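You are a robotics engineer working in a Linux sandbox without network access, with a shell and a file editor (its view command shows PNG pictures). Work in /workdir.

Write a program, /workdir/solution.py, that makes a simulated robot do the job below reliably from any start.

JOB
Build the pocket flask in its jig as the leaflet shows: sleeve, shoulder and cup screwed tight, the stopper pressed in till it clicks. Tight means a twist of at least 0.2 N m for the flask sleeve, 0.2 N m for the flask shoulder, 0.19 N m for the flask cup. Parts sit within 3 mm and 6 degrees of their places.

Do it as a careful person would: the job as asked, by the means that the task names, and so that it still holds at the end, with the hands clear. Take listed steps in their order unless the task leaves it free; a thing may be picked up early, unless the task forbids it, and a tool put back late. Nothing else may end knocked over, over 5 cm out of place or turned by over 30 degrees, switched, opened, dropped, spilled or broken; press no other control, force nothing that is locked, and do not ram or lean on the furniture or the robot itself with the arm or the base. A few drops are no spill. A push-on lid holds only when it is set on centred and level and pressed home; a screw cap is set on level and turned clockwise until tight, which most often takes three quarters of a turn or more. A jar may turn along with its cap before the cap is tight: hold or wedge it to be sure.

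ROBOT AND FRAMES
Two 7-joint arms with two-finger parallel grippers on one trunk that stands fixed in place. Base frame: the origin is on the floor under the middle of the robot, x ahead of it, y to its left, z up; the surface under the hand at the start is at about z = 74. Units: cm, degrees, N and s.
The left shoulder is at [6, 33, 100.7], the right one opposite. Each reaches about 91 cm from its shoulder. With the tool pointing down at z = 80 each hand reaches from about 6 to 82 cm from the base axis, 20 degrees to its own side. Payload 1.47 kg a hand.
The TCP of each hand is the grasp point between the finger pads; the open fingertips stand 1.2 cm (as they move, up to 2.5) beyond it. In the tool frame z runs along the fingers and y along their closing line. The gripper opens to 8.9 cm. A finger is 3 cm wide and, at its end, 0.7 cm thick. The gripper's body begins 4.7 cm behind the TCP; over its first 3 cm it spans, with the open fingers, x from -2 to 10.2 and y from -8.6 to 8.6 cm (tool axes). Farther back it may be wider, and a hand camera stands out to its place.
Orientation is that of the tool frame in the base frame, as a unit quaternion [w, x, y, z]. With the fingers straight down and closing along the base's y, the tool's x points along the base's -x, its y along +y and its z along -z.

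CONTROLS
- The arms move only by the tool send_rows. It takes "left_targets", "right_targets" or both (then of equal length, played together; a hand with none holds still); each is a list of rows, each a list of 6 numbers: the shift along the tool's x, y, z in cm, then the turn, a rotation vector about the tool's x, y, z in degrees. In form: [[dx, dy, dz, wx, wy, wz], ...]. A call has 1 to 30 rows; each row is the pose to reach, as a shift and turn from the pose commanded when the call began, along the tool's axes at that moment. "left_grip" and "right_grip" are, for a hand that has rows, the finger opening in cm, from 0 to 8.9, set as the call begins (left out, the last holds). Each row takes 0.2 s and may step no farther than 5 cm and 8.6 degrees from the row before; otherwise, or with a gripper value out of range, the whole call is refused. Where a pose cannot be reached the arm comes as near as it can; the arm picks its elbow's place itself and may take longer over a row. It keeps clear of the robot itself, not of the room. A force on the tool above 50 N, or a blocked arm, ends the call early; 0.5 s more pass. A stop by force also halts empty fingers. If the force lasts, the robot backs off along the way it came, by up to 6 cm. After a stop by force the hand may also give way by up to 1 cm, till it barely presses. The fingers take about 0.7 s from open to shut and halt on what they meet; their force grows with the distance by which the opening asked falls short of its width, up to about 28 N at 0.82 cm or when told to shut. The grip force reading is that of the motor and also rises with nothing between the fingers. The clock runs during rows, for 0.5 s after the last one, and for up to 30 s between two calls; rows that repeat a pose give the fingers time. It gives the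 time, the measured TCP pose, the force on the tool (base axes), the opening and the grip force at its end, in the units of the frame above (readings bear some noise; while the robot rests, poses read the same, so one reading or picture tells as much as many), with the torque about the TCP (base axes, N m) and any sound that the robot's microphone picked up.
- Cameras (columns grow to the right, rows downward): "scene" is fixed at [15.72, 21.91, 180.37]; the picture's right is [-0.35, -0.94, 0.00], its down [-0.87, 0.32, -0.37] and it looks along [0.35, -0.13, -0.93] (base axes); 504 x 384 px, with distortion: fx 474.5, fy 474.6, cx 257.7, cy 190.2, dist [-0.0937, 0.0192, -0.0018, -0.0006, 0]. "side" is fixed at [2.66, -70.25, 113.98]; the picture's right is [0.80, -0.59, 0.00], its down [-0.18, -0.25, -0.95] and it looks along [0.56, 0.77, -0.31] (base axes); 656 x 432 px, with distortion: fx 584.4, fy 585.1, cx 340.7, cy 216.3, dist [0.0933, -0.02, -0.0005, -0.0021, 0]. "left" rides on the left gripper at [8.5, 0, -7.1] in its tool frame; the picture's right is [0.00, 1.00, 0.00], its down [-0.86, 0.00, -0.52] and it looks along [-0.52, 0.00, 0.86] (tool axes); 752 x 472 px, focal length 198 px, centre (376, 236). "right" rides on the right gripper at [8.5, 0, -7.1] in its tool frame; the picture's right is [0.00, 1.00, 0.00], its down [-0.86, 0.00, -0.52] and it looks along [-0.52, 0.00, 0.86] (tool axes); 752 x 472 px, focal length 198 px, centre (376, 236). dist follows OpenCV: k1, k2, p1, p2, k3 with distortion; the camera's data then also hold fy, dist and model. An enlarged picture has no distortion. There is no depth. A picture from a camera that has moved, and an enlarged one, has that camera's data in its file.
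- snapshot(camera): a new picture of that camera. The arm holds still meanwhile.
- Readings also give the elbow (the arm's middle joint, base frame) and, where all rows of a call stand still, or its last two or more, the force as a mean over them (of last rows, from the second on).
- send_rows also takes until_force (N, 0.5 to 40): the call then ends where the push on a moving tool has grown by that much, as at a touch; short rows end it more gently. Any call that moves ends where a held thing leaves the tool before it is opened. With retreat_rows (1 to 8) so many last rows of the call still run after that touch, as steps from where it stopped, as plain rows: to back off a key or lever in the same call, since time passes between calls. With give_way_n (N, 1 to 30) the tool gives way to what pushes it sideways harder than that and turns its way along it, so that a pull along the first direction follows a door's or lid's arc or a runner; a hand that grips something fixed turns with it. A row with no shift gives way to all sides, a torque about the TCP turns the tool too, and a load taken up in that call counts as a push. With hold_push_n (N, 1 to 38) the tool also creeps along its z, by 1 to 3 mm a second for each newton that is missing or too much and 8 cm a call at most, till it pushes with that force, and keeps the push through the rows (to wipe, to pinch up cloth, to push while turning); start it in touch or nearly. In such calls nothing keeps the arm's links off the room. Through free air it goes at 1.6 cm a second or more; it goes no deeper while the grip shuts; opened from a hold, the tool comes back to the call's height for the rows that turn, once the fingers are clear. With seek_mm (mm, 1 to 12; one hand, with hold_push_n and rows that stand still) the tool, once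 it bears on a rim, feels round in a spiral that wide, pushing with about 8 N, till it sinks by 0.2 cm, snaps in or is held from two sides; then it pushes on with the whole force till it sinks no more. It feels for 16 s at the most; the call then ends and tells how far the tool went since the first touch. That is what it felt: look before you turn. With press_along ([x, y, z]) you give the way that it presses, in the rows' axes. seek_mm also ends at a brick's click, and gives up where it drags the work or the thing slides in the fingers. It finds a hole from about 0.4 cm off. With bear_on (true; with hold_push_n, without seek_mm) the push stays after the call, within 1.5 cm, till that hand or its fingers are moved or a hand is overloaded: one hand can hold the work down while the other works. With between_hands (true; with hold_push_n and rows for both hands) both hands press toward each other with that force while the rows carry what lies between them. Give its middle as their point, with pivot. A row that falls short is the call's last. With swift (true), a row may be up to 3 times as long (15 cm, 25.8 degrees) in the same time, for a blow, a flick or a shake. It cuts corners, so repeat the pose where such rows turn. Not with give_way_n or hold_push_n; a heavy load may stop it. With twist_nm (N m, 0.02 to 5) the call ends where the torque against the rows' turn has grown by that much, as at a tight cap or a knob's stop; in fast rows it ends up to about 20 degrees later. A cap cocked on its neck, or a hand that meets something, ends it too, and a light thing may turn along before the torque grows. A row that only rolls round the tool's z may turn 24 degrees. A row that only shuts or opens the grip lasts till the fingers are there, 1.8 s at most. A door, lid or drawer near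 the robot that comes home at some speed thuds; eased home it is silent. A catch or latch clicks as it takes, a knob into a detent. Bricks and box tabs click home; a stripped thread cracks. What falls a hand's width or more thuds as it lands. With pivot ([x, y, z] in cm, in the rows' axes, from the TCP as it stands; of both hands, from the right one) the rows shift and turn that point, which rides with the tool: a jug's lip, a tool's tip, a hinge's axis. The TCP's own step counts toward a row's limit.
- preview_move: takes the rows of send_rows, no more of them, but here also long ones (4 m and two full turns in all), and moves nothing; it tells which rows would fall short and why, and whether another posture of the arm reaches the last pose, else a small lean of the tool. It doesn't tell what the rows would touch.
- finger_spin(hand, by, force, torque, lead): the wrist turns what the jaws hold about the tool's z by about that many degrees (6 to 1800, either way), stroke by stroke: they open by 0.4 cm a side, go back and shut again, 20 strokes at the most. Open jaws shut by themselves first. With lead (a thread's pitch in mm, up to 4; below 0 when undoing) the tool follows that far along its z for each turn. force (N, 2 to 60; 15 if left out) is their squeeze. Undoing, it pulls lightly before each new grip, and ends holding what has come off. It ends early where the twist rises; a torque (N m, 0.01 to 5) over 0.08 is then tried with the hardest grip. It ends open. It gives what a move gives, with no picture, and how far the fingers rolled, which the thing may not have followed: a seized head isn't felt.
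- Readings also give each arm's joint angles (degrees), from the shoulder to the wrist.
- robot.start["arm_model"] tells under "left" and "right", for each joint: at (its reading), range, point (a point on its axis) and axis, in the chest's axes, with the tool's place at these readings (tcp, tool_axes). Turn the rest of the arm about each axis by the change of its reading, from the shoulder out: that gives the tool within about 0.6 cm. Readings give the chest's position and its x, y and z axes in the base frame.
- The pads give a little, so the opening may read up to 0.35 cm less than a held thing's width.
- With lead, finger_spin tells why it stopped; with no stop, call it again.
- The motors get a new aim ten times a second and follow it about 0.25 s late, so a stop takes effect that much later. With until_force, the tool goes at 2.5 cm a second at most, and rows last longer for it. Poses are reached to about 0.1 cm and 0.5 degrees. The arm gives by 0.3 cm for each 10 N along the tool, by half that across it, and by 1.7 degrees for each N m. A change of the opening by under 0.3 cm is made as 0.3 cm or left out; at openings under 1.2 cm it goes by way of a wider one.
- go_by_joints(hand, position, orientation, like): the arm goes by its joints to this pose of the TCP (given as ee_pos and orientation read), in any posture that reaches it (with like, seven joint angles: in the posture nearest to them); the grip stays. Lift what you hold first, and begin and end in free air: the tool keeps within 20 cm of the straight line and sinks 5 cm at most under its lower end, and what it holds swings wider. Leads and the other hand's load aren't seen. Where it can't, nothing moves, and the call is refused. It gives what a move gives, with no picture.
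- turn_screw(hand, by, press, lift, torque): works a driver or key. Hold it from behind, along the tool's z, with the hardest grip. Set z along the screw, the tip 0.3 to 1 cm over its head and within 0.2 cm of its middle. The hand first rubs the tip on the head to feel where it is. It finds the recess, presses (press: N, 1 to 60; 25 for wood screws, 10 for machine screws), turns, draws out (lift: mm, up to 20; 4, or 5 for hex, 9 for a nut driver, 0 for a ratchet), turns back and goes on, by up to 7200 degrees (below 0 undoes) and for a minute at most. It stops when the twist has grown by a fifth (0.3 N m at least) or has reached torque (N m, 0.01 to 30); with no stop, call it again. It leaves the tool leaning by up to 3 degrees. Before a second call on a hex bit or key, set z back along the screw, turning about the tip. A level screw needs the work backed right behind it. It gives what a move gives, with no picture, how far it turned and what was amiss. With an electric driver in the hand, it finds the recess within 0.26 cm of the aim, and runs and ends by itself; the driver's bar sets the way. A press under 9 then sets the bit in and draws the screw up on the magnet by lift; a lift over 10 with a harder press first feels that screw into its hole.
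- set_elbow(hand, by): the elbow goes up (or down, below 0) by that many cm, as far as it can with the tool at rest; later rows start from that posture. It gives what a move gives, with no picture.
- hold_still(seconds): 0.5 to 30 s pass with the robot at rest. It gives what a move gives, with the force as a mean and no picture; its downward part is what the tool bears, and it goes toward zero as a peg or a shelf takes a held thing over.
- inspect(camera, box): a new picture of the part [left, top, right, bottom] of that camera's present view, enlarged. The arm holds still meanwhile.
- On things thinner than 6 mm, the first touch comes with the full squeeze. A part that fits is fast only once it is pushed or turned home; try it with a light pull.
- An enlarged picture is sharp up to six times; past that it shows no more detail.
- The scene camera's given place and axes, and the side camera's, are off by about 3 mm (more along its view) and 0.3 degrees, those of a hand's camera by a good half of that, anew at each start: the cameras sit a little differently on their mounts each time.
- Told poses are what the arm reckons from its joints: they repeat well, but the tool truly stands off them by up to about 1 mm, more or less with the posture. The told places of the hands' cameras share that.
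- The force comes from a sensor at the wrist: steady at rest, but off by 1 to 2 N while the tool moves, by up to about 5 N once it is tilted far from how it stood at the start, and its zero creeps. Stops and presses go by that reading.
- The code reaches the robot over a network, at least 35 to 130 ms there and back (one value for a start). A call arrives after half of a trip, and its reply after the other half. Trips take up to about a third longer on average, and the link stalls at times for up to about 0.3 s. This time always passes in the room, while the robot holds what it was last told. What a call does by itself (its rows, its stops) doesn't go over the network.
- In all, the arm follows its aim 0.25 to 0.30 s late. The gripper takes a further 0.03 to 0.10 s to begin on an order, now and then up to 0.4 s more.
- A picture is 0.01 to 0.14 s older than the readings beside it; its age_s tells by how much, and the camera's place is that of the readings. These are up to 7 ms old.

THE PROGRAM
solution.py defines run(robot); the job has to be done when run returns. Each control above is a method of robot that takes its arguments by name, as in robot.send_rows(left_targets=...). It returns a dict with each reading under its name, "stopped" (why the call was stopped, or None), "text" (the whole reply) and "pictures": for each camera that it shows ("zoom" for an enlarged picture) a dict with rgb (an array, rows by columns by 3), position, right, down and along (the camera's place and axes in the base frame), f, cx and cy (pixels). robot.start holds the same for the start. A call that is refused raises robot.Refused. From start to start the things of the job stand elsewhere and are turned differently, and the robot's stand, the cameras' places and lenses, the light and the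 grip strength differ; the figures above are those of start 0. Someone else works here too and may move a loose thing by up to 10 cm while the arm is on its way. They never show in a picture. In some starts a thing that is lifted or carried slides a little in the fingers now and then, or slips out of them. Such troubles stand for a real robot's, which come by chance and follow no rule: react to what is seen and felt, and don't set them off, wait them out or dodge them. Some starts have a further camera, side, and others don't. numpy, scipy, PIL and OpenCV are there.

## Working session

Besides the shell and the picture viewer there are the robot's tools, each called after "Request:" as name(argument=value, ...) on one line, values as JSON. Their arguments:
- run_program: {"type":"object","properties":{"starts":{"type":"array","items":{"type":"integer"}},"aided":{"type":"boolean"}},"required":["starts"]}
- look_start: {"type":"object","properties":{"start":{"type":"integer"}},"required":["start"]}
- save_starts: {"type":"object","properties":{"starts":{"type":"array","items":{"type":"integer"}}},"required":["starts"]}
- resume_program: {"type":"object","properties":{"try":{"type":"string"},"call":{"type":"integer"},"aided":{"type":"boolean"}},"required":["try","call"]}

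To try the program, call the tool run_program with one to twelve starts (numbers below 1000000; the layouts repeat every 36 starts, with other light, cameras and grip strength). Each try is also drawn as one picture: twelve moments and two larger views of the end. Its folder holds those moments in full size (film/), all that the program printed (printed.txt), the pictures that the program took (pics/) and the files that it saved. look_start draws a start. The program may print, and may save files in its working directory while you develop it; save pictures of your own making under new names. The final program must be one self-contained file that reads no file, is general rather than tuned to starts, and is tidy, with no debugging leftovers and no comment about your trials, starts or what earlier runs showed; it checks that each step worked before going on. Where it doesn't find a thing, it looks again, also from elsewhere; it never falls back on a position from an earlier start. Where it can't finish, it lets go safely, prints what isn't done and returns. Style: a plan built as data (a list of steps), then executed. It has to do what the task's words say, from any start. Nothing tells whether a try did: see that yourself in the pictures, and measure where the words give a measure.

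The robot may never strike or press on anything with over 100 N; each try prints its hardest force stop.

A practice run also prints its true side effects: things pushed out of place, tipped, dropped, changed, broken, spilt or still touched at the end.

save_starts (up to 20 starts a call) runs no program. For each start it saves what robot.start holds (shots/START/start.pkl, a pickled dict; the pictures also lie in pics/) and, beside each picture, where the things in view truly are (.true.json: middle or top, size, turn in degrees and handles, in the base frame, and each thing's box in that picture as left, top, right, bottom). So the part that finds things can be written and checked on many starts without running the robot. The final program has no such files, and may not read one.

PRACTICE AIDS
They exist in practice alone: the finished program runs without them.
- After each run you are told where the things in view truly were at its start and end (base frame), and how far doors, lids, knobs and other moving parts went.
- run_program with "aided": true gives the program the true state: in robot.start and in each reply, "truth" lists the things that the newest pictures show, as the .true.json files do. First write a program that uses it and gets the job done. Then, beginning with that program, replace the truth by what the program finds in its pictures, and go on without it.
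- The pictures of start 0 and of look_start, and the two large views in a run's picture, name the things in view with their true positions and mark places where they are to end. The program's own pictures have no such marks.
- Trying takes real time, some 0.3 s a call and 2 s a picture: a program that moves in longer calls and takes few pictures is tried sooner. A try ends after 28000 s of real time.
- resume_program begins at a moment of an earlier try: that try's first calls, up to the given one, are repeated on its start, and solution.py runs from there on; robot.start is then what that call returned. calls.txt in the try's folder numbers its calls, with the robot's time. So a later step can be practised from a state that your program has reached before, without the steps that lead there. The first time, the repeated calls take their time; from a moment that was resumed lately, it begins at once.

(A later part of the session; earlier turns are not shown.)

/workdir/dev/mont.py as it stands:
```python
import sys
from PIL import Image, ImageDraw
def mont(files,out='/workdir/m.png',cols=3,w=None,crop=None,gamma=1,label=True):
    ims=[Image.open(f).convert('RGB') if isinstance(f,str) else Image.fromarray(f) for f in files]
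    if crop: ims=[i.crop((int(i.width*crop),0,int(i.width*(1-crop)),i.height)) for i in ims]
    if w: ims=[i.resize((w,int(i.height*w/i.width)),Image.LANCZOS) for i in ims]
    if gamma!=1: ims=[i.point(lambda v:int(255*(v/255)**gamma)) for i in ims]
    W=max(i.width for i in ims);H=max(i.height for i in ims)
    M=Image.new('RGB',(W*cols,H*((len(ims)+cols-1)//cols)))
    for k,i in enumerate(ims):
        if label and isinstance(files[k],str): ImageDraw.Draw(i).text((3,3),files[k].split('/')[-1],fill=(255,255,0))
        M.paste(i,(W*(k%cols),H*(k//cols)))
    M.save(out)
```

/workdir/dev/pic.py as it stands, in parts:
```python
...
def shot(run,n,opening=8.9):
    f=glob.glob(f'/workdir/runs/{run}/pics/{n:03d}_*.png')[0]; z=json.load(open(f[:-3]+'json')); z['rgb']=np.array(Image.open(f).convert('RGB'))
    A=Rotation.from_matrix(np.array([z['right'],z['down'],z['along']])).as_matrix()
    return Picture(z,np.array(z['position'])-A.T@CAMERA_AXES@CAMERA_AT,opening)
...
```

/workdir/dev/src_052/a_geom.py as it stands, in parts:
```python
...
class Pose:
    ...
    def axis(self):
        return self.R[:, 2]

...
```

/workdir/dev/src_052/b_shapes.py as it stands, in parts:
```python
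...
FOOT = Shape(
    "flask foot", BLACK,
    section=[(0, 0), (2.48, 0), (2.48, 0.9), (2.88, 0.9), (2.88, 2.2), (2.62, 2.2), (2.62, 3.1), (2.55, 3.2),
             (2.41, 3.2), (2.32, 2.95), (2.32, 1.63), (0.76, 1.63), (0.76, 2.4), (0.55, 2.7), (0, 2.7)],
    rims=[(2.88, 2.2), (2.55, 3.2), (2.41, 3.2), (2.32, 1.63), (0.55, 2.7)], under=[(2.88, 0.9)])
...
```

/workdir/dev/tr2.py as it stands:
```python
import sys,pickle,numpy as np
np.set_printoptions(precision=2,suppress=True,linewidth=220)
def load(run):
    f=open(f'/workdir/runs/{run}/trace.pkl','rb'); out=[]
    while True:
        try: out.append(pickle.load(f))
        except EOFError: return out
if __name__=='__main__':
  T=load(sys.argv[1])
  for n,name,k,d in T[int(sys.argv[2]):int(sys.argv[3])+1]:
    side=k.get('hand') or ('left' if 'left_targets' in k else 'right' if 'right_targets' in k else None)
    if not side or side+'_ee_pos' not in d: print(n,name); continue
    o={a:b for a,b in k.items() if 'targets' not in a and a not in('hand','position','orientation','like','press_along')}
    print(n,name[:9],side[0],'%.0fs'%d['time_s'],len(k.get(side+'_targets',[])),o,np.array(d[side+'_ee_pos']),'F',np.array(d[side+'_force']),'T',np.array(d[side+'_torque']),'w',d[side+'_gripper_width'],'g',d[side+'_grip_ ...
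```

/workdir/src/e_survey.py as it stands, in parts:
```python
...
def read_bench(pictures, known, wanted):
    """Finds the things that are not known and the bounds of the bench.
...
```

```bash
cd /workdir; cat src/g_ways.py; cat src/d_bench.py
```

```text
# ---------------------------------------------------------------- choosing how to take and set a part

SIGHT = 5.5                 # how far the hand stands aside so that its camera sees what is under it
NEVER = 100.0               # the cost of a stance that cannot be taken


@cache
def fallen_hold(part, lean):
    """Where the fingertips go on a short part that is to be rolled over, as (ahead, up), and how well they hold there.

    Their pads have to bear on its widest band while their corners keep off the bench, before and after."""
    across, _, along = turn(-lean * Y).T * [[1], [1], [-1]]
    tips = grid((X, 2, 0.05), (Z, 5, 0.05))
    widest = [z for r, z in part.section if r > part.radius - 0.05]
    beyond = tips[:, None] - np.outer(np.linspace(min(widest), max(widest), 9), Z)
    inside = np.min([beyond @ along, 2.5 - beyond @ along, 1.5 - np.abs(beyond @ across)], axis=0)
    corners = tips + np.array([1.5 * across, -1.5 * across])[:, None]
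    off_end = corners[..., 2] if abs(lean) < 90 else part.height - corners[..., 2]
    off_side = part.radius - np.sign(lean) * corners[..., 0] + 2 * (part.flat and abs(lean) > 90)
    hold = np.sqrt(np.clip(inside / 0.8, 0, 1)).mean(1) * (np.minimum(off_end, off_side).min(0) > 0.15)
    return tips[hold.argmax(), ::2], hold.max()


@dataclass(eq=False)
class Step:
    part: Shape
    mark: Shape             # what it is centred on
    seat: float             # height of its underside over the bench when it is home
    hold: float             # height on it at which the fingers take it
    twist: float = 0.0      # it is screwed on this tight
    pressed: bool = False   # it is pressed in till it clicks
    early: float = 0.0      # it is let go, or meets its thread, this far above its seat
    soft: bool = False      # it squashes in the grip and slides out at a touch
    wall: float = 0.0       # it is taken by its wall, so that it stays round; the fingers then stand this far apart
    slack: float = 1.0      # how many times the usual doubt there is in its place as a picture gives it
    way_round: float = None  # heading of its x axis, where that matters
    sure: tuple = (-22, 30)  # the leans of the hand with which it is seen and held well enough to be fitted
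    fallen: bool = False    # it is short and has to be rolled over
    endwise: float = 0.0    # it lies and is taken by its ends, with the hand turned by so much from its axis

    @property
    def width(self):
        return self.part.height if self.endwise else self.wall or 2 * self.part.radius

    @property
    def gap(self):
        """The opening with which the fingers come down round the part."""
        return self.width + (2.8 if self.endwise else 1.6)

    @property
    def offset(self):
        """How far the middle between the fingers lies from the part's axis."""
        return self.wall and self.part.radius - self.wall / 2

    @property
    def squeeze(self):
        """How much narrower than its width the fingers are set."""
        return 1.4 if self.soft else 0.9

    def as_found(self, pose):
        """The pose to go by for a part found on the jig: a hard one rights itself in the grip."""
        return pose if self.soft else Pose(pose.p, upright(pose))

    def stance(self, pose, yaw, lean):
        """Where the hand stands to hold the part at this pose; lean is its tilt when the part is upright."""
        if self.endwise:
            stance, radius = Stance(self.part.middle(pose), yaw, lean), self.part.radius
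            return stance.shifted((min(2.2 - radius, radius - 0.9) - tip_reach(self.width)) * stance.pose.axis)
        toward_camera = turn(yaw * Z) @ -X
        stance = Stance(np.zeros(3), yaw, wrap(lean + np.degrees(np.arctan2(-pose.axis @ toward_camera, pose.axis[2]))))
        if self.part.long:
            ahead, height, beyond = 0.0, self.hold, 0.8
        elif self.fallen:
            (ahead, height), beyond = fallen_hold(self.part, round(lean))[0], 0.0
        else:
            slope = np.sin(np.radians(lean))    # a low part goes near the pads' lower corner
            ahead, height, beyond = 2.1 * slope * (self.part.height < 2), self.hold + 1.25 * abs(slope), 0.0
        tips = pose([0, 0, height]) + ahead * np.cross(pose.axis, stance.pose.R[:, 1])
        return stance.shifted(tips + stance.pose.R @ [0, self.offset, beyond - tip_reach(self.width)])

    def leans(self, pose):
        """The leans with which the part may be taken from this pose."""
        if pose.axis[2] > 0.7 or self.endwise:
            return [0, 8, -8, 15, -15, 22, -22, 30]
        if self.part.long:
            return [sign * lean for sign in (1, -1) for lean in range(45, 121, 10)]
        if lies(pose):
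            return [-89, -75, -62, -41, -34, 48, 55, 62, 75, 89]
        return [180, 165, 155, 147, 140, -135, -125, -116]

    def yaws(self, pose, lean, level=0.7):
        """The yaws at which the fingers close on the part as meant; all, if it stands at least so level."""
        if abs(pose.axis[2]) < level:
            return np.array([heading(pose.axis) + (self.endwise or 180 * (lean > 0))])
        return np.arange(0, 360, 10.0)


@dataclass
class Way:
    """One way to carry a part from where it is to a goal."""
    cost: float
    step: Step = None
    arm: Arm = None
    lean: float = 0.0
    pick_yaw: float = 0.0
    put_yaw: float = 0.0
    goal: Pose = None


def aside(stance, shift=SIGHT):
    """The stance, moved so that the camera is nearer to being over where the fingers were."""
    return stance.shifted(turn(stance.yaw * Z) @ X * shift)


def stance_costs(bench, arm, stances, opening, skip, lift):
    """What it costs to work at each of these stances and to rise from it by lift."""
    strain = np.array([max(arm.strain(Stance(stance.p + rise * Z, stance.yaw, share * stance.tilt))
                           for rise, share in [(0, 1), (lift, 1)] + [(lift, 0.5)] * int(abs(stance.tilt) > 45))
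                       if bench.within(arm, stance) and -70 < stance.tilt < 86 else 1 for stance in stances])
    costs, able = np.full(len(stances), NEVER), [stances[k] for k in np.flatnonzero(strain < 1)]
    if able:
        room = bench.room([stance.pose for stance in able], hand_balls(opening), skip)
        failures = np.array([sum(np.linalg.norm(stance.p - other.p) < 2 and abs(wrap(stance.yaw - other.yaw, 180)) < 25
                                 for other in bench.shunned) for stance in able])
        costs[strain < 1] = 6 * np.maximum(1.3 - room, 0) ** 2 + 2 * failures + NEVER * (room < 0.05)
    return costs + 2 * strain ** 2


def pick_costs(bench, arm, step, pose, lean):
    """The yaws at which the part may be taken from this pose, and what each costs."""
    yaws = step.yaws(pose, lean)
    picks = [step.stance(pose, yaw, lean) for yaw in yaws]
    costs = stance_costs(bench, arm, picks, step.gap, bench.stack if bench.on_jig(step.part) else [step.part], 5)
    costs += [8 * abs(pick.pose.R[:, 1] @ pose.axis) + 0.01 * np.linalg.norm(pose.p - arm.shoulder) for pick in picks]
    if step.fallen:
        costs += np.interp(fallen_hold(step.part, lean)[1], [0.1, 0.2, 0.6], [20, 2, 0])
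    if step.way_round is not None:
        costs += NEVER * (np.abs(wrap(yaws - heading(pose.R[:, 0]), 180)) > 35)
    return yaws, costs


def choose_way(bench, arms, step, goals, skip=(), lift=5.0, sure=(-180, 180)):
    """The best way to bring the part to one of the goals; it costs NEVER if there is none."""
    pose, best = bench.things[step.part], Way(NEVER)
    rate = 0.08 if bench.stands(step.part) else 0.02    # the cost of a degree of tilt
    for arm, lean in product(arms, step.leans(pose)):
        yaws, first = pick_costs(bench, arm, step, pose, lean)
        first += [rate * abs(step.stance(pose, yaw, lean).tilt) + 5 * (not sure[0] <= lean <= sure[1]) for yaw in yaws]
        ends = [(yaw, goal) for goal in goals for yaw in step.yaws(goal, lean, level=0.99)]
        if first.min() >= best.cost or not ends:
            continue
        puts = [step.stance(goal, yaw, lean) for yaw, goal in ends]
        second = stance_costs(bench, arm, puts, step.gap - 0.6, [step.part, *skip], lift) + [rate * abs(put.tilt) for put in puts]
        turned = wrap(np.array([put.yaw for put in puts]) - yaws[:, None])
        costs = first[:, None] + second + 0.002 * np.abs(turned)
        if step.way_round is not None:
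            costs += NEVER * (np.abs(wrap(turned + heading(pose.R[:, 0]) - step.way_round)) > 5)
        i, j = np.unravel_index(costs.argmin(), costs.shape)
        if costs[i, j] < best.cost:
            best = Way(costs[i, j], step, arm, lean, yaws[i], *ends[j])
    return best


def way_home(bench, arms, step):
    goal = Pose(bench.things[JIG]([0, 0, step.seat]))
    return choose_way(bench, arms, step, [goal], bench.stack, bench.top + 1.7 - goal.p[2], step.sure)


def easiest(bench, arms, stances, opening, skip=(), extra=0.0):
    """The cost, the arm and the stance that are the least trouble."""
    costs = np.array([stance_costs(bench, arm, stances, opening, skip, 0) + extra for arm in arms])
    i, j = np.unravel_index(costs.argmin(), costs.shape)
    return costs[i, j], arms[i], stances[j]


def easiest_view(bench, arms, point, side=None):
    """The same for a look at a point from above, with the camera toward the given side of it."""
    views = list(product(range(0, 360, 15), (0, -15, -30, 20), (7, 11), (0, SIGHT, -SIGHT)))
    extra = np.array([abs(tilt) / 15 + (above - 7) / 4 + abs(shift) / 3
                      + (side is not None and (wrap(yaw + 180 - heading(side)) / 20) ** 2)
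                      for yaw, tilt, above, shift in views])
    stances = [aside(Stance(point + above * Z, yaw, tilt), shift) for yaw, tilt, above, shift in views]
    return easiest(bench, arms, stances, 8.9, extra=np.minimum(extra, NEVER / 2))


def free_spots(bench, arms, part, here, radius, count=5):
    """A few bare places near here, within easy reach, where a part may be put that takes up this radius."""
    jig = bench.things[JIG].p
    places = jig + grid((X, 19, 2), (Y, 42, 2))
    free = np.min([shape.distance(pose.inverse(places + Z)) for shape, pose in bench.things.items() if shape is not part]
                  + [bench.from_plates(places[None])[0], np.linalg.norm(places - jig, axis=1) - 11,
                     bench.wall - 10 - places[:, 1], places[:, 0] - bench.front], axis=0)
    reach = np.min([np.linalg.norm((places - arm.shoulder)[:, :2], axis=1) for arm in arms], axis=0)
    cost = (np.maximum(radius + 3 - free, 0) + 0.03 * np.linalg.norm(places - here, axis=1)
            + 0.3 * np.maximum(np.abs(reach - 50) - 7, 0) + NEVER * (free < radius + 0.7))
    spots = []
    for k in np.argsort(cost):
        if len(spots) < count and all(np.linalg.norm(places[k] - spot) > 7 for spot in spots):
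            spots.append(places[k])
    return spots


def way_to_right(bench, arms, step):
    """A way to stand a part up on the bench, or to let it go so that it topples upright, else to bring it nearer to that."""
    part, pose, best = step.part, bench.things[step.part], Way(NEVER)
    # each stage: what is added to the cost, the part's tilt, the height it is let go at, the leans it is taken with next
    if part.long:
        stages = [(0, 0, 0, ()), (3, 90, 0, (55,))]
    elif lies(pose):
        stages = [(0, 0, 0, ()), (1.5, 24, 0, ()), (12, part.lying, 0, (75,))]
    elif part.flat:
        stages = [(0, 67, 1.0, ()), (1, 67, 2.0, ()), (2, 67, 2.9, ()), (12, 180, 0, (140,))]
    else:
        stages = [(0, part.lying, 0, (75,)), (12, 180, 0, (147, -125))]
    for extra, tilt, height, leans in stages:
        if best.cost < extra + 2:
            break
        goals = []
        for spot in free_spots(bench, arms, part, part.spot(pose), np.hypot(part.radius, part.height / 2 * bool(tilt)), 12):
            arm = min(arms, key=lambda arm: np.linalg.norm(arm.shoulder - spot))
            for swing in [55] if part.long or tilt % 180 == 0 else range(0, 360, 15):
                goal = resting(part, spot + height * Z, heading(spot - arm.shoulder) - swing * arm.sign, tilt)
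                if min([pick_costs(bench, arm, step, goal, lean)[1].min() for lean in leans], default=0) < 4:
                    goals.append(goal)
        grips = [replace(step, hold=share * part.height) for share in (0.5, 0.2, 0.8)] if part.long and tilt else [step]
        if step.fallen and lies(pose) and tilt == part.lying:
            grips += [replace(step, hold=part.height / 2, fallen=False, endwise=side) for side in (90, -90)]
        for grip in grips:
            way = choose_way(bench, arms, grip, goals)
            way.cost += extra + 0.1 * abs(grip.hold - part.height / 2)
            best = min(best, way, key=lambda way: way.cost)
    return best


def spots_beside(bench, arms, part, margin=0.0):
    """Poses on the bench to which a part that stands may be moved."""
    pose = bench.things[part]
    return [Pose(spot, upright(pose)) for spot in free_spots(bench, arms, part, pose.p, part.radius + margin)]


def way_in_time(bench, arms, step, before):
    """The way home as it will be once the steps before are done, or a way to move the part now if that is easier."""
    later = bench.having({done.part: Pose(bench.things[JIG]([0, 0, done.seat])) for done in before})
    home = replace(way_home(later, arms, step), arm=None)
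    if home.cost < 4:
        return home
    goals = [goal for goal in spots_beside(bench, arms, step.part)
             if way_home(later.having({step.part: goal}), arms, step).cost < 4]
    way = choose_way(bench, arms, replace(step, hold=0.3) if step.part is SPRING else step, goals)
    return way if way.cost + 2 < home.cost else home


def in_the_way(bench, part, steps, plan_way):
    """The step of the neighbour without which plan_way(bench) would be much easier, or None."""
    middle = part.middle(bench.things[part])
    costs = [(plan_way(bench.without(step.part)).cost, step) for step in steps
             if step.part is not part and bench.stands(step.part)
             and step.part.distance(bench.things[step.part].inverse(middle)) < 10]
    cost, step = min(costs, key=lambda entry: entry[0], default=(NEVER, None))
    return step if cost + 4 < plan_way(bench).cost else None


def way_back(bench, arm, step, pose):
    """A way to set a part that is held at this pose down on the bench, upright, lying or on its head as it is."""
    part, now, ways = step.part, arm.stance, []
    lean = now.tilt - step.stance(pose, now.yaw, 0).tilt
    for spot in free_spots(bench, [arm], part, pose.p, np.hypot(part.radius, part.height / 2 * lies(pose))):
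        goal = resting(part, spot, heading(pose.axis), part.lying if lies(pose) else 180 * (pose.axis[2] < 0))
        cost, _, stance = easiest(bench, [arm], [step.stance(goal, yaw, lean) for yaw in step.yaws(goal, lean)], step.gap - 0.4)
        ways.append(Way(cost, step, arm, lean, now.yaw, stance.yaw, goal))
    return min(ways, key=lambda way: way.cost)


# ---------------------------------------------------------------- room for the hand

LEAFLET_SLOPE, LEAFLET_HEIGHT = np.radians(58), 27.0
PLATE = 0.8                 # the thickness of the plates under the jig and the stands
CELL = 0.2                  # the bench is mapped in cells of this size, as far as the arms reach
CELLS = np.stack(np.meshgrid(np.arange(22, 98, CELL), np.arange(-62, 74, CELL), BENCH, indexing="ij"), -1)[:, :, 0]


def box_points(low, high, gap):
    """Points along the twelve edges of a box."""
    points = []
    for corner in product(*zip(low, high)):
        for k in np.flatnonzero(corner == low):
            count = int((high[k] - low[k]) / gap) + 2
            points.append(corner + np.outer(np.linspace(0, high[k] - low[k], count), np.eye(3)[k]))
    return np.concatenate(points)


@cache
def hand_balls(opening):
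    """The hand, its camera and the wrist as rows of x, y, z and radius in the tool frame."""
    boxes = list(hand_boxes(opening)) + [np.array([(6.9, -1.3, -9.5), (10.2, 1.3, -6.4)])]
    edges = np.concatenate([box_points(low, high, 0.8 if high[2] > 0 else 3.0) for low, high in boxes])
    edges = np.unique(edges.round(2), axis=0)
    round_ones = [(6.5, 0, -9.8, 0.9), (4.5, 0, -11.3, 0.9), (0, 0, -15, 5), (0, 0, -20, 5.5), (0, 0, -24.7, 7.5)]
    return np.r_[np.c_[edges, np.zeros(len(edges))], round_ones]


def load_balls(shape, grasp):
    """A held part, in the same form."""
    heights = np.linspace(0, shape.height, int(shape.height / 3) + 2)
    points = grasp([shape.radius * outward + z * Z for outward in compass(12) for z in heights])
    return np.c_[points, np.zeros(len(points))]


@dataclass
class Bench:
    """What is known to stand where."""
    things: dict = field(default_factory=dict)      # shape: pose
    wall: float = np.inf    # y of the wall on the left
    rack: float = -np.inf   # y at which the tall things on the right begin
    leaflet: float = np.inf     # x of the leaflet's foot
    front: float = -np.inf      # x of the bench's front edge
    flat: np.ndarray = None     # over CELLS: how far it is to the plates and to other low things
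    shunned: tuple = ()     # stances from which taking a part went wrong

    @property
    def middle(self):
        return self.things[JIG].p[1] if JIG in self.things else 0.0

    @property
    def stack(self):
        """The jig and what stands on it."""
        return [shape for shape in self.things if self.on_jig(shape)]

    @property
    def top(self):
        return max(shape.top(self.things[shape]) for shape in self.stack)

    def on_jig(self, shape):
        return {shape, JIG} <= self.things.keys() and np.linalg.norm((self.things[shape].p - self.things[JIG].p)[:2]) < 3.5

    def having(self, things):
        """The bench as it would be with these things at these poses."""
        return replace(self, things={**self.things, **things})

    def without(self, part):
        return replace(self, things={shape: pose for shape, pose in self.things.items() if shape is not part})

    def stands(self, part):
        return part in self.things and self.things[part].axis[2] > 0.7

    def near(self, point, without):
        """The parts that could hide what is at this point."""
        return [(shape, pose) for shape, pose in self.things.items() if shape in PARTS and shape is not without
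                and shape.distance(pose.inverse(point)) < 8]

    def within(self, arm, stance):
        """Whether the hand stays on its own side of the bench, so that the other arm is out of its way."""
        return (arm.sign * (stance.pose([[0, 0, 0], [0, 0, -17]])[:, 1] - self.middle)).min() > -9

    def from_plates(self, points):
        return sample(self.flat, (points[..., 1::-1] - CELLS[0, 0, 1::-1]) / CELL) if self.flat is not None else np.inf

    def room(self, poses, balls, skip=(), doubt=0.0):
        """For each tool pose, the least distance of the balls from all things but those to skip.

        With doubt, the loose things count as if they might have been moved that far."""
        points = np.array([pose(balls[:, :3]) for pose in poses])
        x, y, z = points[..., 0], points[..., 1], points[..., 2] - BENCH
        behind, radii = balls[:, 2] < -3, balls[:, 3]     # only the fingers may touch the bench
        over_screws = np.interp(z - PLATE, [-1, 0, 0.05, 0.6, 0.9, 100], [-6, 0, 0.3, 0.5, 1.8, 200])   # fingers sink as they shut
        gaps = [self.wall - 1 - y, np.maximum(y - self.rack, z - 21),
                np.maximum((self.leaflet - x) * np.sin(LEAFLET_SLOPE) + z * np.cos(LEAFLET_SLOPE), z - LEAFLET_HEIGHT),
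                np.where(behind, 2 * (z - np.minimum(radii, 4.5) - 0.3) + radii, np.inf),
                np.maximum(self.from_plates(points), np.where(behind, 2 * (z - 2 * PLATE), over_screws))]
        for shape, pose in self.things.items():
            if shape not in skip:
                gap = shape.distance(pose.inverse(points))
                if doubt and shape in PARTS and not self.on_jig(shape):
                    gap = np.maximum(gap - doubt, points[..., 2] - shape.top(pose))
                gaps.append(gap)
        return (np.min(gaps, axis=0) - radii).min(1)
```

```bash
cd /workdir; cat src/e_survey.py; grep -n "RING" src/b_shapes.py src/c_fit.py; cat dev/pic.py dev/ed.py; ls; ls tries 2>/dev/null | tail -20
```

```text
# ---------------------------------------------------------------- finding the things on the bench

LAYER = 0.4                 # the room over the bench is mapped in layers this far apart
ON_BOSS = 1.95              # how high the carrying ring lies on its boss
BORDER = 40                 # cells added round a layer, so that it can be shifted
MAT_BLUE_TO_RED = 1.45
GUESSES = 5                 # so many places are looked at for a part before the bench is surveyed anew


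def shows_mat(rgb):
    """Which pixels show the green mat."""
    red, green, blue = cv2.split(cv2.GaussianBlur(rgb.astype(np.float32), (0, 0), 1))
    return green - np.maximum(red, blue) > 0.1 * (green + 15)


def balanced(rgb):
    """The picture without the cast of the light, which the mat tells."""
    mat = rgb[shows_mat(rgb)] + 1.0
    cast = np.median(mat[:, 2] / mat[:, 0]) / MAT_BLUE_TO_RED if len(mat) else 1.0
    return (rgb * cast ** np.array([0.5, 0, -0.5])).astype(np.float32)


def likeness(rgb, colour):
    """How well each pixel agrees with a colour, from 0 to 1; its tint counts more than its brightness."""
    tint = np.log(np.array(colour, np.float32) + 12)
    off = np.log(rgb + 12) - tint
    brighter = off.mean(-1)
    return np.exp(-off.var(-1) / (0.07 + 0.2 * tint.std()) ** 2 - (brighter / 0.9) ** 2)


def edge_field(picture):
    """Edges as vectors along the bench, with their angle doubled so that both sides of an edge agree."""
    field = sum(slope * complex(*axis[:2]) for slope, axis in zip(picture.slopes(0.8), picture.axes))
    field = (field ** 2).sum(-1)
    field /= np.abs(field) + 0.05 ** 2
    return np.dstack([field.real, field.imag]).astype(np.float32)


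class Overview:
    """Pictures from above, laid over each other at each height: only what truly lies at that height agrees."""

    def __init__(self, pictures):
        self.pictures = pictures
        rows, columns = np.indices(pictures[0].rgb.shape[:2])
        rays = unit(np.dstack([columns - MIDDLE[0], rows - MIDDLE[1], np.full(rows.shape, FOCAL)]))
        free = pictures[0].shows(pictures[0].eye + 40 * rays @ pictures[0].axes)
        self.weight = (ndimage.binary_erosion(free, iterations=4) * rays[..., 2] ** 3).astype(np.float32)
        self._seen, self._layers = {}, {}

    def flattened(self, images, height):
        """One image for each picture, each as it lies on the cells at this height over the bench."""
        corners = np.float32([(0, 0), (99, 0), (99, 99), (0, 99)])
        for picture, image in zip(self.pictures, images):
            uv = picture.project(CELLS[0, 0] + np.c_[corners[:, ::-1] * CELL, [height] * 4])
            yield cv2.warpPerspective(image, cv2.getPerspectiveTransform(np.float32(uv), corners), CELLS.shape[1::-1])

    def layer(self, colour, k):
        """How well the k-th layer agrees with a colour, or with None its edges, in per cent."""
        if colour not in self._seen:
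            self._seen = {key: seen for key, seen in self._seen.items() if key is None}     # one colour at a time
            self._seen[colour] = [np.atleast_3d(likeness(balanced(picture.rgb), colour) if colour else edge_field(picture))
                                  * self.weight[..., None] for picture in self.pictures]
        if (colour, k) not in self._layers:
            weight = sum(self.flattened([self.weight] * len(self.pictures), k * LAYER)) + 0.1
            layer = np.atleast_3d(sum(self.flattened(self._seen[colour], k * LAYER))) / weight[..., None]
            layer = np.pad(np.int8(np.round(100 * layer)), [(BORDER, BORDER)] * 2 + [(0, 0)])
            self._layers[colour, k] = layer.transpose(2, 0, 1).copy()
        return self._layers[colour, k]

    def agreement(self, colour, points, factors):
        """For each cell, the mean over the points if they are placed there."""
        rows, columns = CELLS.shape[:2]
        total = np.zeros((rows, columns), np.float32)
        for (i, j, k), factor in zip(np.round(points / [CELL, CELL, LAYER]).astype(int) + [BORDER, BORDER, 0], factors):
            for plane, share in zip(self.layer(colour, k), factor):
                total += np.float32(share) * plane[i:i + rows, j:j + columns]
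        return total / 100 / max(len(points), 1)

    def score(self, shape, pose):
        """For each cell, how well the pictures show the shape there; the pose is counted from the cell."""
        eye = pose.inverse(500 * Z)
        lowest = shape.top(pose) - 1 if shape.long and not lies(pose) else -1   # steep walls mirror the mat
        points, ways = shape.edges(eye, gap=0.4)
        points, ways, skin = pose(points), ways @ pose.R.T, pose(shape.skin(eye))
        level, skin = (np.abs(ways[:, 2]) < 0.7) & (points[:, 2] > lowest), skin[skin[:, 2] > lowest]
        doubled = 2 * np.arctan2(ways[level, 1], ways[level, 0])
        edges = self.agreement(None, points[level], -np.c_[np.cos(doubled), np.sin(doubled)])
        return np.maximum(edges, 0) * self.agreement(shape.colour, skin, np.ones((len(skin), 1)))

    @cached_property
    def covered(self):
        """The cells at which no picture shows the bare green mat."""
        mats = (shows_mat(balanced(picture.rgb)) * np.sign(self.weight) for picture in self.pictures)
        return ~patches(np.any([mat > 0.5 for mat in self.flattened(mats, 0)], axis=0), 1)


def patches(mask, size):
    """What is left of a mask over the cells where a square of this size fits in."""
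    return cv2.morphologyEx(mask.astype(np.uint8), cv2.MORPH_OPEN, np.ones([int(size / CELL) | 1] * 2, np.uint8)) > 0


def distance_to(mask):
    return (CELL * ndimage.distance_transform_edt(~mask)).astype(np.float32)


def footprint(shape, pose):
    """For each cell, its distance from the shape as seen from above."""
    return shape.distance(pose.inverse(CELLS + (shape.middle(pose)[2] - BENCH) * Z))


def resting_poses(shape, any_way):
    """The ways in which a shape may rest, counted from the point under its middle; the odd ones only with any_way."""
    ways = [(yaw, 0) for yaw in range(0, {RING: 360, JIG: 60}.get(shape, 1), 10)]
    if any_way and shape.under:
        ways += [(0, 180)]
    if shape.long or (any_way and shape is not RING):
        ways += [(yaw, shape.lying) for yaw in range(0, 180 if shape is SLEEVE else 360, 5 if shape.long else 15)]
    return [resting(shape, np.zeros(3), *way) for way in ways]


class Candidates:
    """For each cell, the pose in which a shape is best seen there, and its score."""

    def __init__(self, overview, shape, plates, any_way):
        self.shape, self.poses = shape, []
        self.scores, self.choice = np.zeros(plates.shape, np.float32), np.zeros(plates.shape, np.uint8)
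        apart = distance_to(plates)
        for pose in resting_poses(shape, any_way):
            if shape in FIXTURES:
                places = [(0, plates)]
            elif pose.axis[2] > 0.7:
                places = [(0, apart > 0.5), (ON_BOSS if shape is RING else PLATE, 0.7 * (apart <= 0.5))]
            else:       # a plate's edge looks like a short part on its side
                places = [(0, ~plates if shape.long else 0.7 * (apart > 1))]
            for height, chance in places:
                self.poses.append(pose.shifted(height * Z))
                scores = overview.score(shape if pose.axis[2] > 0.7 else shape.all_round, self.poses[-1]) * chance
                self.choice[scores > self.scores] = len(self.poses) - 1
                self.scores = np.maximum(self.scores, scores)

    def best(self):
        cell = np.unravel_index(self.scores.argmax(), self.scores.shape)
        return self.poses[self.choice[cell]].shifted(CELLS[cell])

    def rule_out(self, shape, pose):
        """No two things stand in one place, but for the ring on its boss."""
        if {shape, self.shape} != {RING, BOSS}:
            self.scores[footprint(shape, pose) < self.shape.radius / 2] = 0


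def read_bench(pictures, known, wanted):
    """Finds the things that are not known and the bounds of the bench.

    The wanted part may lie in any way; there is one bench for each of its likeliest places."""
    overview, things = Overview(pictures), dict(known)
    x, y, covered = CELLS[..., 0], CELLS[..., 1], overview.covered
    solid = patches(covered, 6.4)
    plates = ndimage.binary_fill_holes(~solid) & solid
    beyond = solid & ~plates    # what is not mat and reaches out of the map
    if JIG not in things:
        jig = Candidates(overview, JIG, plates, False)
        if jig.scores.max() < 0.15:
            raise Trouble("the jig does not show")
        things[JIG] = jig.best()
    ahead, left = (CELLS - things[JIG].p).transpose(2, 0, 1)[:2]
    bench = Bench(wall=y[patches(~covered, 4)].max(initial=things[JIG].p[1]),
                  rack=y[beyond & (left < -35) & (np.abs(ahead) < 18)].max(initial=-np.inf),
                  leaflet=x[beyond & (ahead > 12) & (np.abs(left) < 25)].min(initial=np.inf),
                  front=x[beyond & (ahead < -12) & (np.abs(left) < 35)].max(initial=-np.inf))
    free = (distance_to(beyond) > 1.5) & (x < bench.leaflet + 10) & (y > bench.rack)
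    searches = {shape: Candidates(overview, shape, plates, shape is wanted) for shape in FIXTURES + PARTS if shape not in things}
    sought, benches = searches[wanted], []
    for candidates in searches.values():
        candidates.scores *= free & (y < bench.wall + 0.5 - candidates.shape.radius)
        for shape, pose in things.items():
            candidates.rule_out(shape, pose)
    while searches:
        surest = searches.pop(max(searches, key=lambda shape: searches[shape].scores.max()))
        if surest.scores.max() > 0.08:
            things[surest.shape] = surest.best()
            for candidates in {sought, *searches.values()} - {surest}:
                candidates.rule_out(surest.shape, things[surest.shape])
    unexplained = covered & (x > bench.front + 0.4)
    for shape, pose in things.items():
        if shape in PARTS and shape is not wanted:
            unexplained &= footprint(shape, pose) > 0.8
    blobs = ndimage.uniform_filter(np.float32(unexplained & ~solid), int(1.5 * wanted.radius / CELL))
    sought.scores += 0.1 * free * blobs ** 2    # on its head it may show another colour
    for _ in range(GUESSES):
        things[wanted] = sought.best()
        apart = footprint(wanted, things[wanted])
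        low = plates | patches(unexplained & (apart > 0.8), 1.4)
        benches.append(replace(bench, things=dict(things), flat=distance_to(low)))
        sought.scores[apart < 2] = 0
    return benches


src/b_shapes.py:146:SPRING = Shape(
src/b_shapes.py:150:COILS = replace(SPRING, rims=[(0.95, z) for z in np.linspace(0.03, 1.57, 12)])
src/b_shapes.py:181:RING = Shape(
src/b_shapes.py:187:RING_LOOP = replace(RING, rims=[])
src/b_shapes.py:201:PARTS = [FOOT, SPRING, CUSHION, LINER, SPACER, SLEEVE, SEAL, SHOULDER, RING, STOPPER, BEAKER, CUP]
src/c_fit.py:172:    key, reach, give = (FOOT_HEXAGON, 30, 0.1) if shape is FOOT else (RING_LOOP, 180, 0.02)
src/c_fit.py:204:    if shape is SPRING:     # its bright coils fit any outline, so only their run is judged
from lib import *
from tr2 import load
from PIL import Image
_c={}
def pic(run,n):
    """The hand-camera picture of call n of the program's own count."""
    if run not in _c:
        _c[run]=(load(run),[(f,json.load(open(f))) for f in sorted(glob.glob(f'/workdir/runs/{run}/pics/*.json')) if 'true' not in f])
    T,J=_c[run]; _,name,k,d=T[n]; side=k['camera']; z=dict(d['pictures']['zoom' if name=='inspect' else side])
    f=min((j for j in J if abs(j[1]['f']-z['f'])<.01 and abs(j[1]['cx']-z['cx'])<.1),key=lambda j:np.abs(np.array(j[1]['position'])-z['position']).sum())[0]
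    z['rgb']=np.array(Image.open(f[:-4]+'png').convert('RGB'))
    m=n
    while side+'_ee_pos' not in T[m][3]: m-=1
    return Picture(z,T[m][3][side+'_ee_pos'],T[m][3][side+'_gripper_width'])
def shot(run,n,opening=8.9):
    f=glob.glob(f'/workdir/runs/{run}/pics/{n:03d}_*.png')[0]; z=json.load(open(f[:-3]+'json')); z['rgb']=np.array(Image.open(f).convert('RGB'))
    A=Rotation.from_matrix(np.array([z['right'],z['down'],z['along']])).as_matrix()
    return Picture(z,np.array(z['position'])-A.T@CAMERA_AXES@CAMERA_AT,opening)
def stance_of(p): return p.tool.p.round(2),round(heading(p.tool.R[:,1])-90,1),round(np.degrees(np.arctan2(p.tool.R[2,0],-p.tool.R[2,2])),1)
def calib(run,ns,J):
    fits,axes=[],[]
    for n in ns:
        p=shot(run,n,7); g,_=search(p,JIG,J,grid((X,1.,.1),(Y,1.,.1),(Z,.6,.2)),span(6,2)[:,None]*Z); fits.append(refine([p],JIG,g,[X,Y,Z],[3*Z])); axes.append(p.tool.R)
    a=np.linalg.lstsq(np.vstack([np.c_[X,Y,-R] for R in axes]),np.concatenate([f.pose.p-74*Z for f in fits]),rcond=None)[0]
    return a[:2],a[2:],[round(f.match,2) for f in fits]
def cshot(run,n,opening,mount):
    p=shot(run,n,opening); p.eye=p.tool(CAMERA_AT+mount); return p
def sub(p,*pairs):
    p='/workdir/src/'+p; s=open(p).read()
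    for a,b in pairs:
        assert s.count(a)==1,(p,s.count(a),a)
        s=s.replace(a,b)
    open(p,'w').write(s)
def between(p,a,b,new):
    p='/workdir/src/'+p; s=open(p).read(); i=s.index(a); j=s.index(b,i) if b else len(s)
    open(p,'w').write(s[:i]+new+s[j:])
__pycache__
dev
m.png
m2.png
m_a.png
pics
runs
shots
show_truth.py
solution.py
src
src_bak_ctx
start0
```

```bash
cd /workdir; sed -n 250,278p src/h_work.py; sed -n 178,190p src/b_shapes.py; grep -n "def tip_reach" -A6 src/*.py; cat dev/hooks.py dev/spy.py; ls runs | tail; grep -n "carrying\|TROUBLE\|put\|firm\|seek" runs/052_start337/printed.txt | tail -30
```

```text
            guess, _ = search(picture, part, pose.shifted(-0.4 * pose.axis), grid((ahead, 1.0, 0.1), (pose.axis, 1.2, 0.1)),
                              span(18, 3)[:, None] * pivot)
            slid = refine([picture], part, guess, [ahead, 0.1 * across, pose.axis], [5 * pivot] + turns)
            fit = slid if slid.match > max(0.5, fit.match + 0.15) else fit
        if fit.match < 0.35:
            raise Trouble("it does not show between the fingers")
        pose = Pose(fit.pose.p, Rotation.from_matrix(np.linalg.solve(squash, fit.pose.R)).as_matrix())
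        self.grasp = arm.pose.inverse @ (find_facing(picture, part, pose) if part in (FOOT, RING) else pose)

    def let_go(self):
        """Opens the fingers and draws them clear of the part."""
        arm, step, pose = self.holder, self.load, self.held
        if step.soft:
            arm.grip(step.width + 0.02)     # it springs back and slides down between the fingers
        arm.grip(step.gap - 0.4)
        self.holder, self.bench.things[step.part] = None, pose
        if abs(arm.stance.tilt) > 35:
            arm.move(arm.stance.shifted(2 * Z - 4 * arm.aim.axis), step=2)
        else:
            arm.move(arm.drawn_in(arm.stance.at_height(step.part.top(pose) + 4.5), STRETCH + 0.3), step=1.5)

    def level(self, place, turn_by=0.0):
        """The stance in which the held part stands upright at this place."""
        now = self.holder.stance
        lean = np.degrees(np.arcsin(self.held.axis @ turn(now.yaw * Z) @ -X))
        stance = Stance(np.zeros(3), now.yaw + turn_by, now.tilt + lean)
        return stance.shifted(place - stance.pose.R @ self.grasp.p)

    def put_down(self, way):
             (2.28, 3.4), (1.94, 3.4), (1.94, 3.9), (1.83, 4.0), (1.34, 4.0), (1.23, 3.9), (1.23, 1.8), (2.3, 1.7)],
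    rims=[(2.88, 1.55), (2.69, 1.83), (2.28, 3.4), (1.94, 3.9), (1.83, 4.0), (1.34, 4.0), (1.23, 3.9)],
    under=[(2.34, 0), (2.56, 0), (2.88, 0.8), (1.23, 1.8)], lying=108)
RING = Shape(
    "carrying ring", (180, 157, 79),
    section=[(2.4, 0), (2.87, 0), (2.87, 0.6), (2.4, 0.6)],
    rims=[(2.87, 0.6), (2.4, 0.6)],
    lines=[((2.9, y, 0.3), (4.2, y, 0.3)) for y in (-1.07, -0.66, 0.66, 1.07)]
    + [((x, -0.5, 0.3), (x, 0.5, 0.3)) for x in (4.52, 4.9)])
RING_LOOP = replace(RING, rims=[])
STOPPER = Shape(
    "flask stopper", (165, 60, 57),
    section=[(0, 0), (1.11, 0), (1.22, 0.14), (1.22, 1.2), (1.6, 1.2), (1.6, 2.48), (1.47, 2.6), (0, 2.6)],
src/c_fit.py:8:def tip_reach(opening):
src/c_fit.py-9-    """How far the fingertips stand beyond the TCP."""
src/c_fit.py-10-    return float(np.interp(opening, [2, 3, 4, 5, 6, 7, 8, 8.9], [2.54, 2.52, 2.44, 2.32, 2.15, 1.93, 1.63, 1.26]))
src/c_fit.py-11-
src/c_fit.py-12-
src/c_fit.py-13-def hand_boxes(opening):
src/c_fit.py-14-    """The gripper as boxes (low corner, high corner) in the tool frame, without the camera."""
from PIL import Image
_refine=refine; _kept=[0]; _spy=[None]
def refine(pictures,shape,pose,slides,pivots=(),others=(),reach=0.14):
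    f=_refine(pictures,shape,pose,slides,pivots,others,reach)
    import sys; who=sys._getframe(1).f_code.co_name
    if _spy[0] is not None and who!='_quiet' and not who.startswith(('find','<','survey','verify','closely')):
        pic=pictures[0]; _kept[0]+=1; nm='k%03d_%03d_%s_%s'%(_kept[0],_spy[0].n,shape.name.replace(' ','_').replace("'",''),who)
        log('    fit',nm,'moved',f.pose.p-pose.p,'tilt %.1f yaw %.1f match %.2f'%(angle_between(f.pose.axis,pose.axis),heading(f.pose.R[:,0]),f.match))
        N=[(a.name,b.p,b.R) for a,b in [(shape,f.pose)]+list(others)]
        pickle.dump((pic.rgb if not getattr(pic,'_saved',None) else pic._saved,{k:(v if k!='tool' else (v.p,v.R)) for k,v in pic.__dict__.items() if k not in('rgb','_slopes')},N),open(nm+'.pkl','wb'))
        if not getattr(pic,'_saved',None): pic._saved=nm+'.pkl'
    return f
def _note(s,*a): log(' [%d %.0fs]'%(s.robot.n,max(x.reading['time_s'] for x in s.arms)),*a)
Builder.note=_note
def _peek(s,step,tag):
    if not s.robot.truth: return
    S=step.part; c=s.jig([0,0,step.seat+S.height/2]); rad=max(4,S.height/2+2)
    sc=s.robot.start['pictures'].get('side')
    if sc is None: s.robot.snapshot(camera='scene')
    else:
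        d=c-sc['position']; z=d@sc['along']; x=d@sc['right']/z; y=d@sc['down']/z; r2=x*x+y*y; k=1+sc['dist'][0]*r2+sc['dist'][1]*r2*r2
        u=sc['cx']+sc['f']*x*k; v=sc['cy']+sc['f']*y*k; hh=max(36,sc['f']*rad/z); W,H=sc['rgb'].shape[1::-1]; hw=hh*W/H
        u=np.clip(u,hw,W-hw); v=np.clip(v,hh,H-hh)
        z=s.robot.inspect(camera='side',box=[int(u-hw),int(v-hh),int(u+hw),int(v+hh)])['pictures']['zoom']
        Image.fromarray(z['rgb']).save('side_%03d_%s_%s.png'%(s.robot.n,S.name.split()[-1],tag))
    t=s.robot.truth[S.name if S is not LINER else 'slim glass liner']
    s.note('TRUTH',tag,S.name,t['centre'],t['yaw'],'tilt',t['tilt'],t['foot_top_z'])
Builder.peek=_peek
def tpose(S,t):
    c=np.array(t['centre'])
    if S is RING: return Pose(np.r_[c[:2]+[0,1.05],75.95],turn(t['yaw']*Z))
    if t['tilt']>45:
        R=turn((t['yaw']+90*(S is LINER))*Z)@turn(90*Y); return Pose(np.r_[c[:2],74+S.radius]-R[:,2]*S.height/2,R)
    return Pose(np.r_[c[:2],t['foot_top_z'][0]],turn((t['yaw']+30*(S is FOOT))*Z))
def true_bench(T,J=None):
    T['glass liner']=T['slim glass liner']
    if J is None: J=np.r_[np.array(T['carrying ring']['centre'][:2])+[-6.05,24.6],74]
    th={JIG:Pose(J),STAND:Pose(J+[5,16.3,0])}
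    for st in PLAN: th[st.part]=tpose(st.part,T[st.part.name])
    m=np.ones(CELLS.shape[:2],np.uint8); d=CELLS-J
    for x0,x1,y0,y1 in((-5.7,5.7,-5.7,5.7),(1,9,12.3,20.3),(2,10,-30,-12),(21,60,-10,32)): m[(d[...,0]>x0)&(d[...,0]<x1)&(d[...,1]>y0)&(d[...,1]<y1)]=0
    f=(ndimage.distance_transform_edt(m)*CELL).astype(np.float32)
    return Bench(th,J[1]+54,J[1]-49,J[0]+21,J[0]-24,f)
def keep(name,pics,extra=None):
    pickle.dump(([{k:(v if k!='tool' else (v.p,v.R)) for k,v in p.__dict__.items() if k!='_slopes'} for p in pics],extra),open(name+'.pkl','wb'))
import pickle, time
np.set_printoptions(precision=3,suppress=True,linewidth=220)
def log(*a):
    with open('log.txt','a') as f: print(*a,file=f)
class Spy:
    def __init__(s,robot):
        s._r=robot; s.Refused=robot.Refused; s.start=robot.start; s.n=0; s.k=0; s.truth={}
        s._keep('start',{},robot.start)
    def _keep(s,name,k,r):
        d={a:b for a,b in r.items() if a!='pictures'}
        d['pictures']={c:{a:b for a,b in p.items() if a!='rgb'} for c,p in r.get('pictures',{}).items()}
        for t in r.get('truth') or []: s.truth[t['name']]=t
        with open('trace.pkl','ab') as f: pickle.dump((s.n,name,k,d),f)
    def __getattr__(s,name):
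        def call(**k):
            r=getattr(s._r,name)(**k); s.n+=1; s._keep(name,k,r); return r
        return call
052_start339
052_start340
052_start341
052_start342
052_start343
052_start344
052_start345
052_start346
052_start347
053_start337
10:carrying ring: it does not show on the jig
11:carrying ring: it does not show on the jig
12:carrying ring: the fingers do not hold it as meant
13:carrying ring: there is no way to take it
14:carrying ring: there is no way to take it
15:carrying ring: there is no way to take it
16:carrying ring: there is no way to take it
17:carrying ring: there is no way to take it
18:carrying ring: there is no way to take it
19:carrying ring: there is no way to take it
20:Not done: carrying ring, flask stopper, inner beaker, flask cup
```

```bash
cd /workdir/dev; cat > /tmp/v345.py <<'E'
from pic import *
pics=[shot('052_start345',n) for n in (7,10,12,14,17,20,27,31,33,35,38,40)]
b=read_bench(pics,{},FOOT)[0]
for S,p in b.things.items(): print(S.name,p.p.round(2),p.axis.round(1))
E
cat lib.py | head -20; time PYTHONPATH=. python3 /tmp/v345.py; cat ../runs/053*/printed.txt | cut -c1-170 | head -80
```

```text
import sys,pickle,json,glob,os,time
for _f in sorted(glob.glob('/workdir/src/[a-y]_*.py')): exec(compile(open(_f).read(),_f,'exec'),globals())
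from mont import mont
np.set_printoptions(precision=3,suppress=True,linewidth=200)
def draw(pic,items,gamma=0.75,k=1):
    im=(255*(pic.rgb/255.)**gamma).astype(np.uint8)
    if k!=1: im=cv2.resize(im,None,fx=k,fy=k,interpolation=cv2.INTER_CUBIC)
    for shape,pose in items:
        pts,_=pic.outline(shape,pose)
        for u in pic.project(pose(pts)): cv2.circle(im,tuple(np.round(((u+.5)*k-.5)*16).astype(int)),12,(255,0,255),-1,cv2.LINE_AA,4)
    return im
def loadpkl(f,opening=8.9):
    z=pickle.load(open(f,'rb')); A=np.array([z['right'],z['down'],z['along']])
    return Picture(z,z['position']-A.T@CAMERA_AXES@CAMERA_AT,opening)
def truth(s):
    T={}
    for f in sorted(glob.glob(f'/workdir/shots/{s}/pics/*.true.json')):
        for t in json.load(open(f))['things']: T[t['name']]=t
    T['glass liner']=T['slim glass liner']
    return TTraceback (most recent call last):
  File "/tmp/v345.py", line 1, in <module>
    from pic import *
  File "/workdir/dev/pic.py", line 1, in <module>
    from lib import *
  File "/workdir/dev/lib.py", line 2, in <module>
    for _f in sorted(glob.glob('/workdir/src/[a-y]_*.py')): exec(compile(open(_f).read(),_f,'exec'),globals())
                                                            ~~~~^^^^^^^^^^^^^^^^^^^^^^^^^^^^^^^^^^^^^^^^^^^^^^
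  File "/workdir/src/a_geom.py", line 7, in <module>
    import cv2
ModuleNotFoundError: No module named 'cv2'

real	0m0.060s
user	0m0.032s
sys	0m0.021s
```

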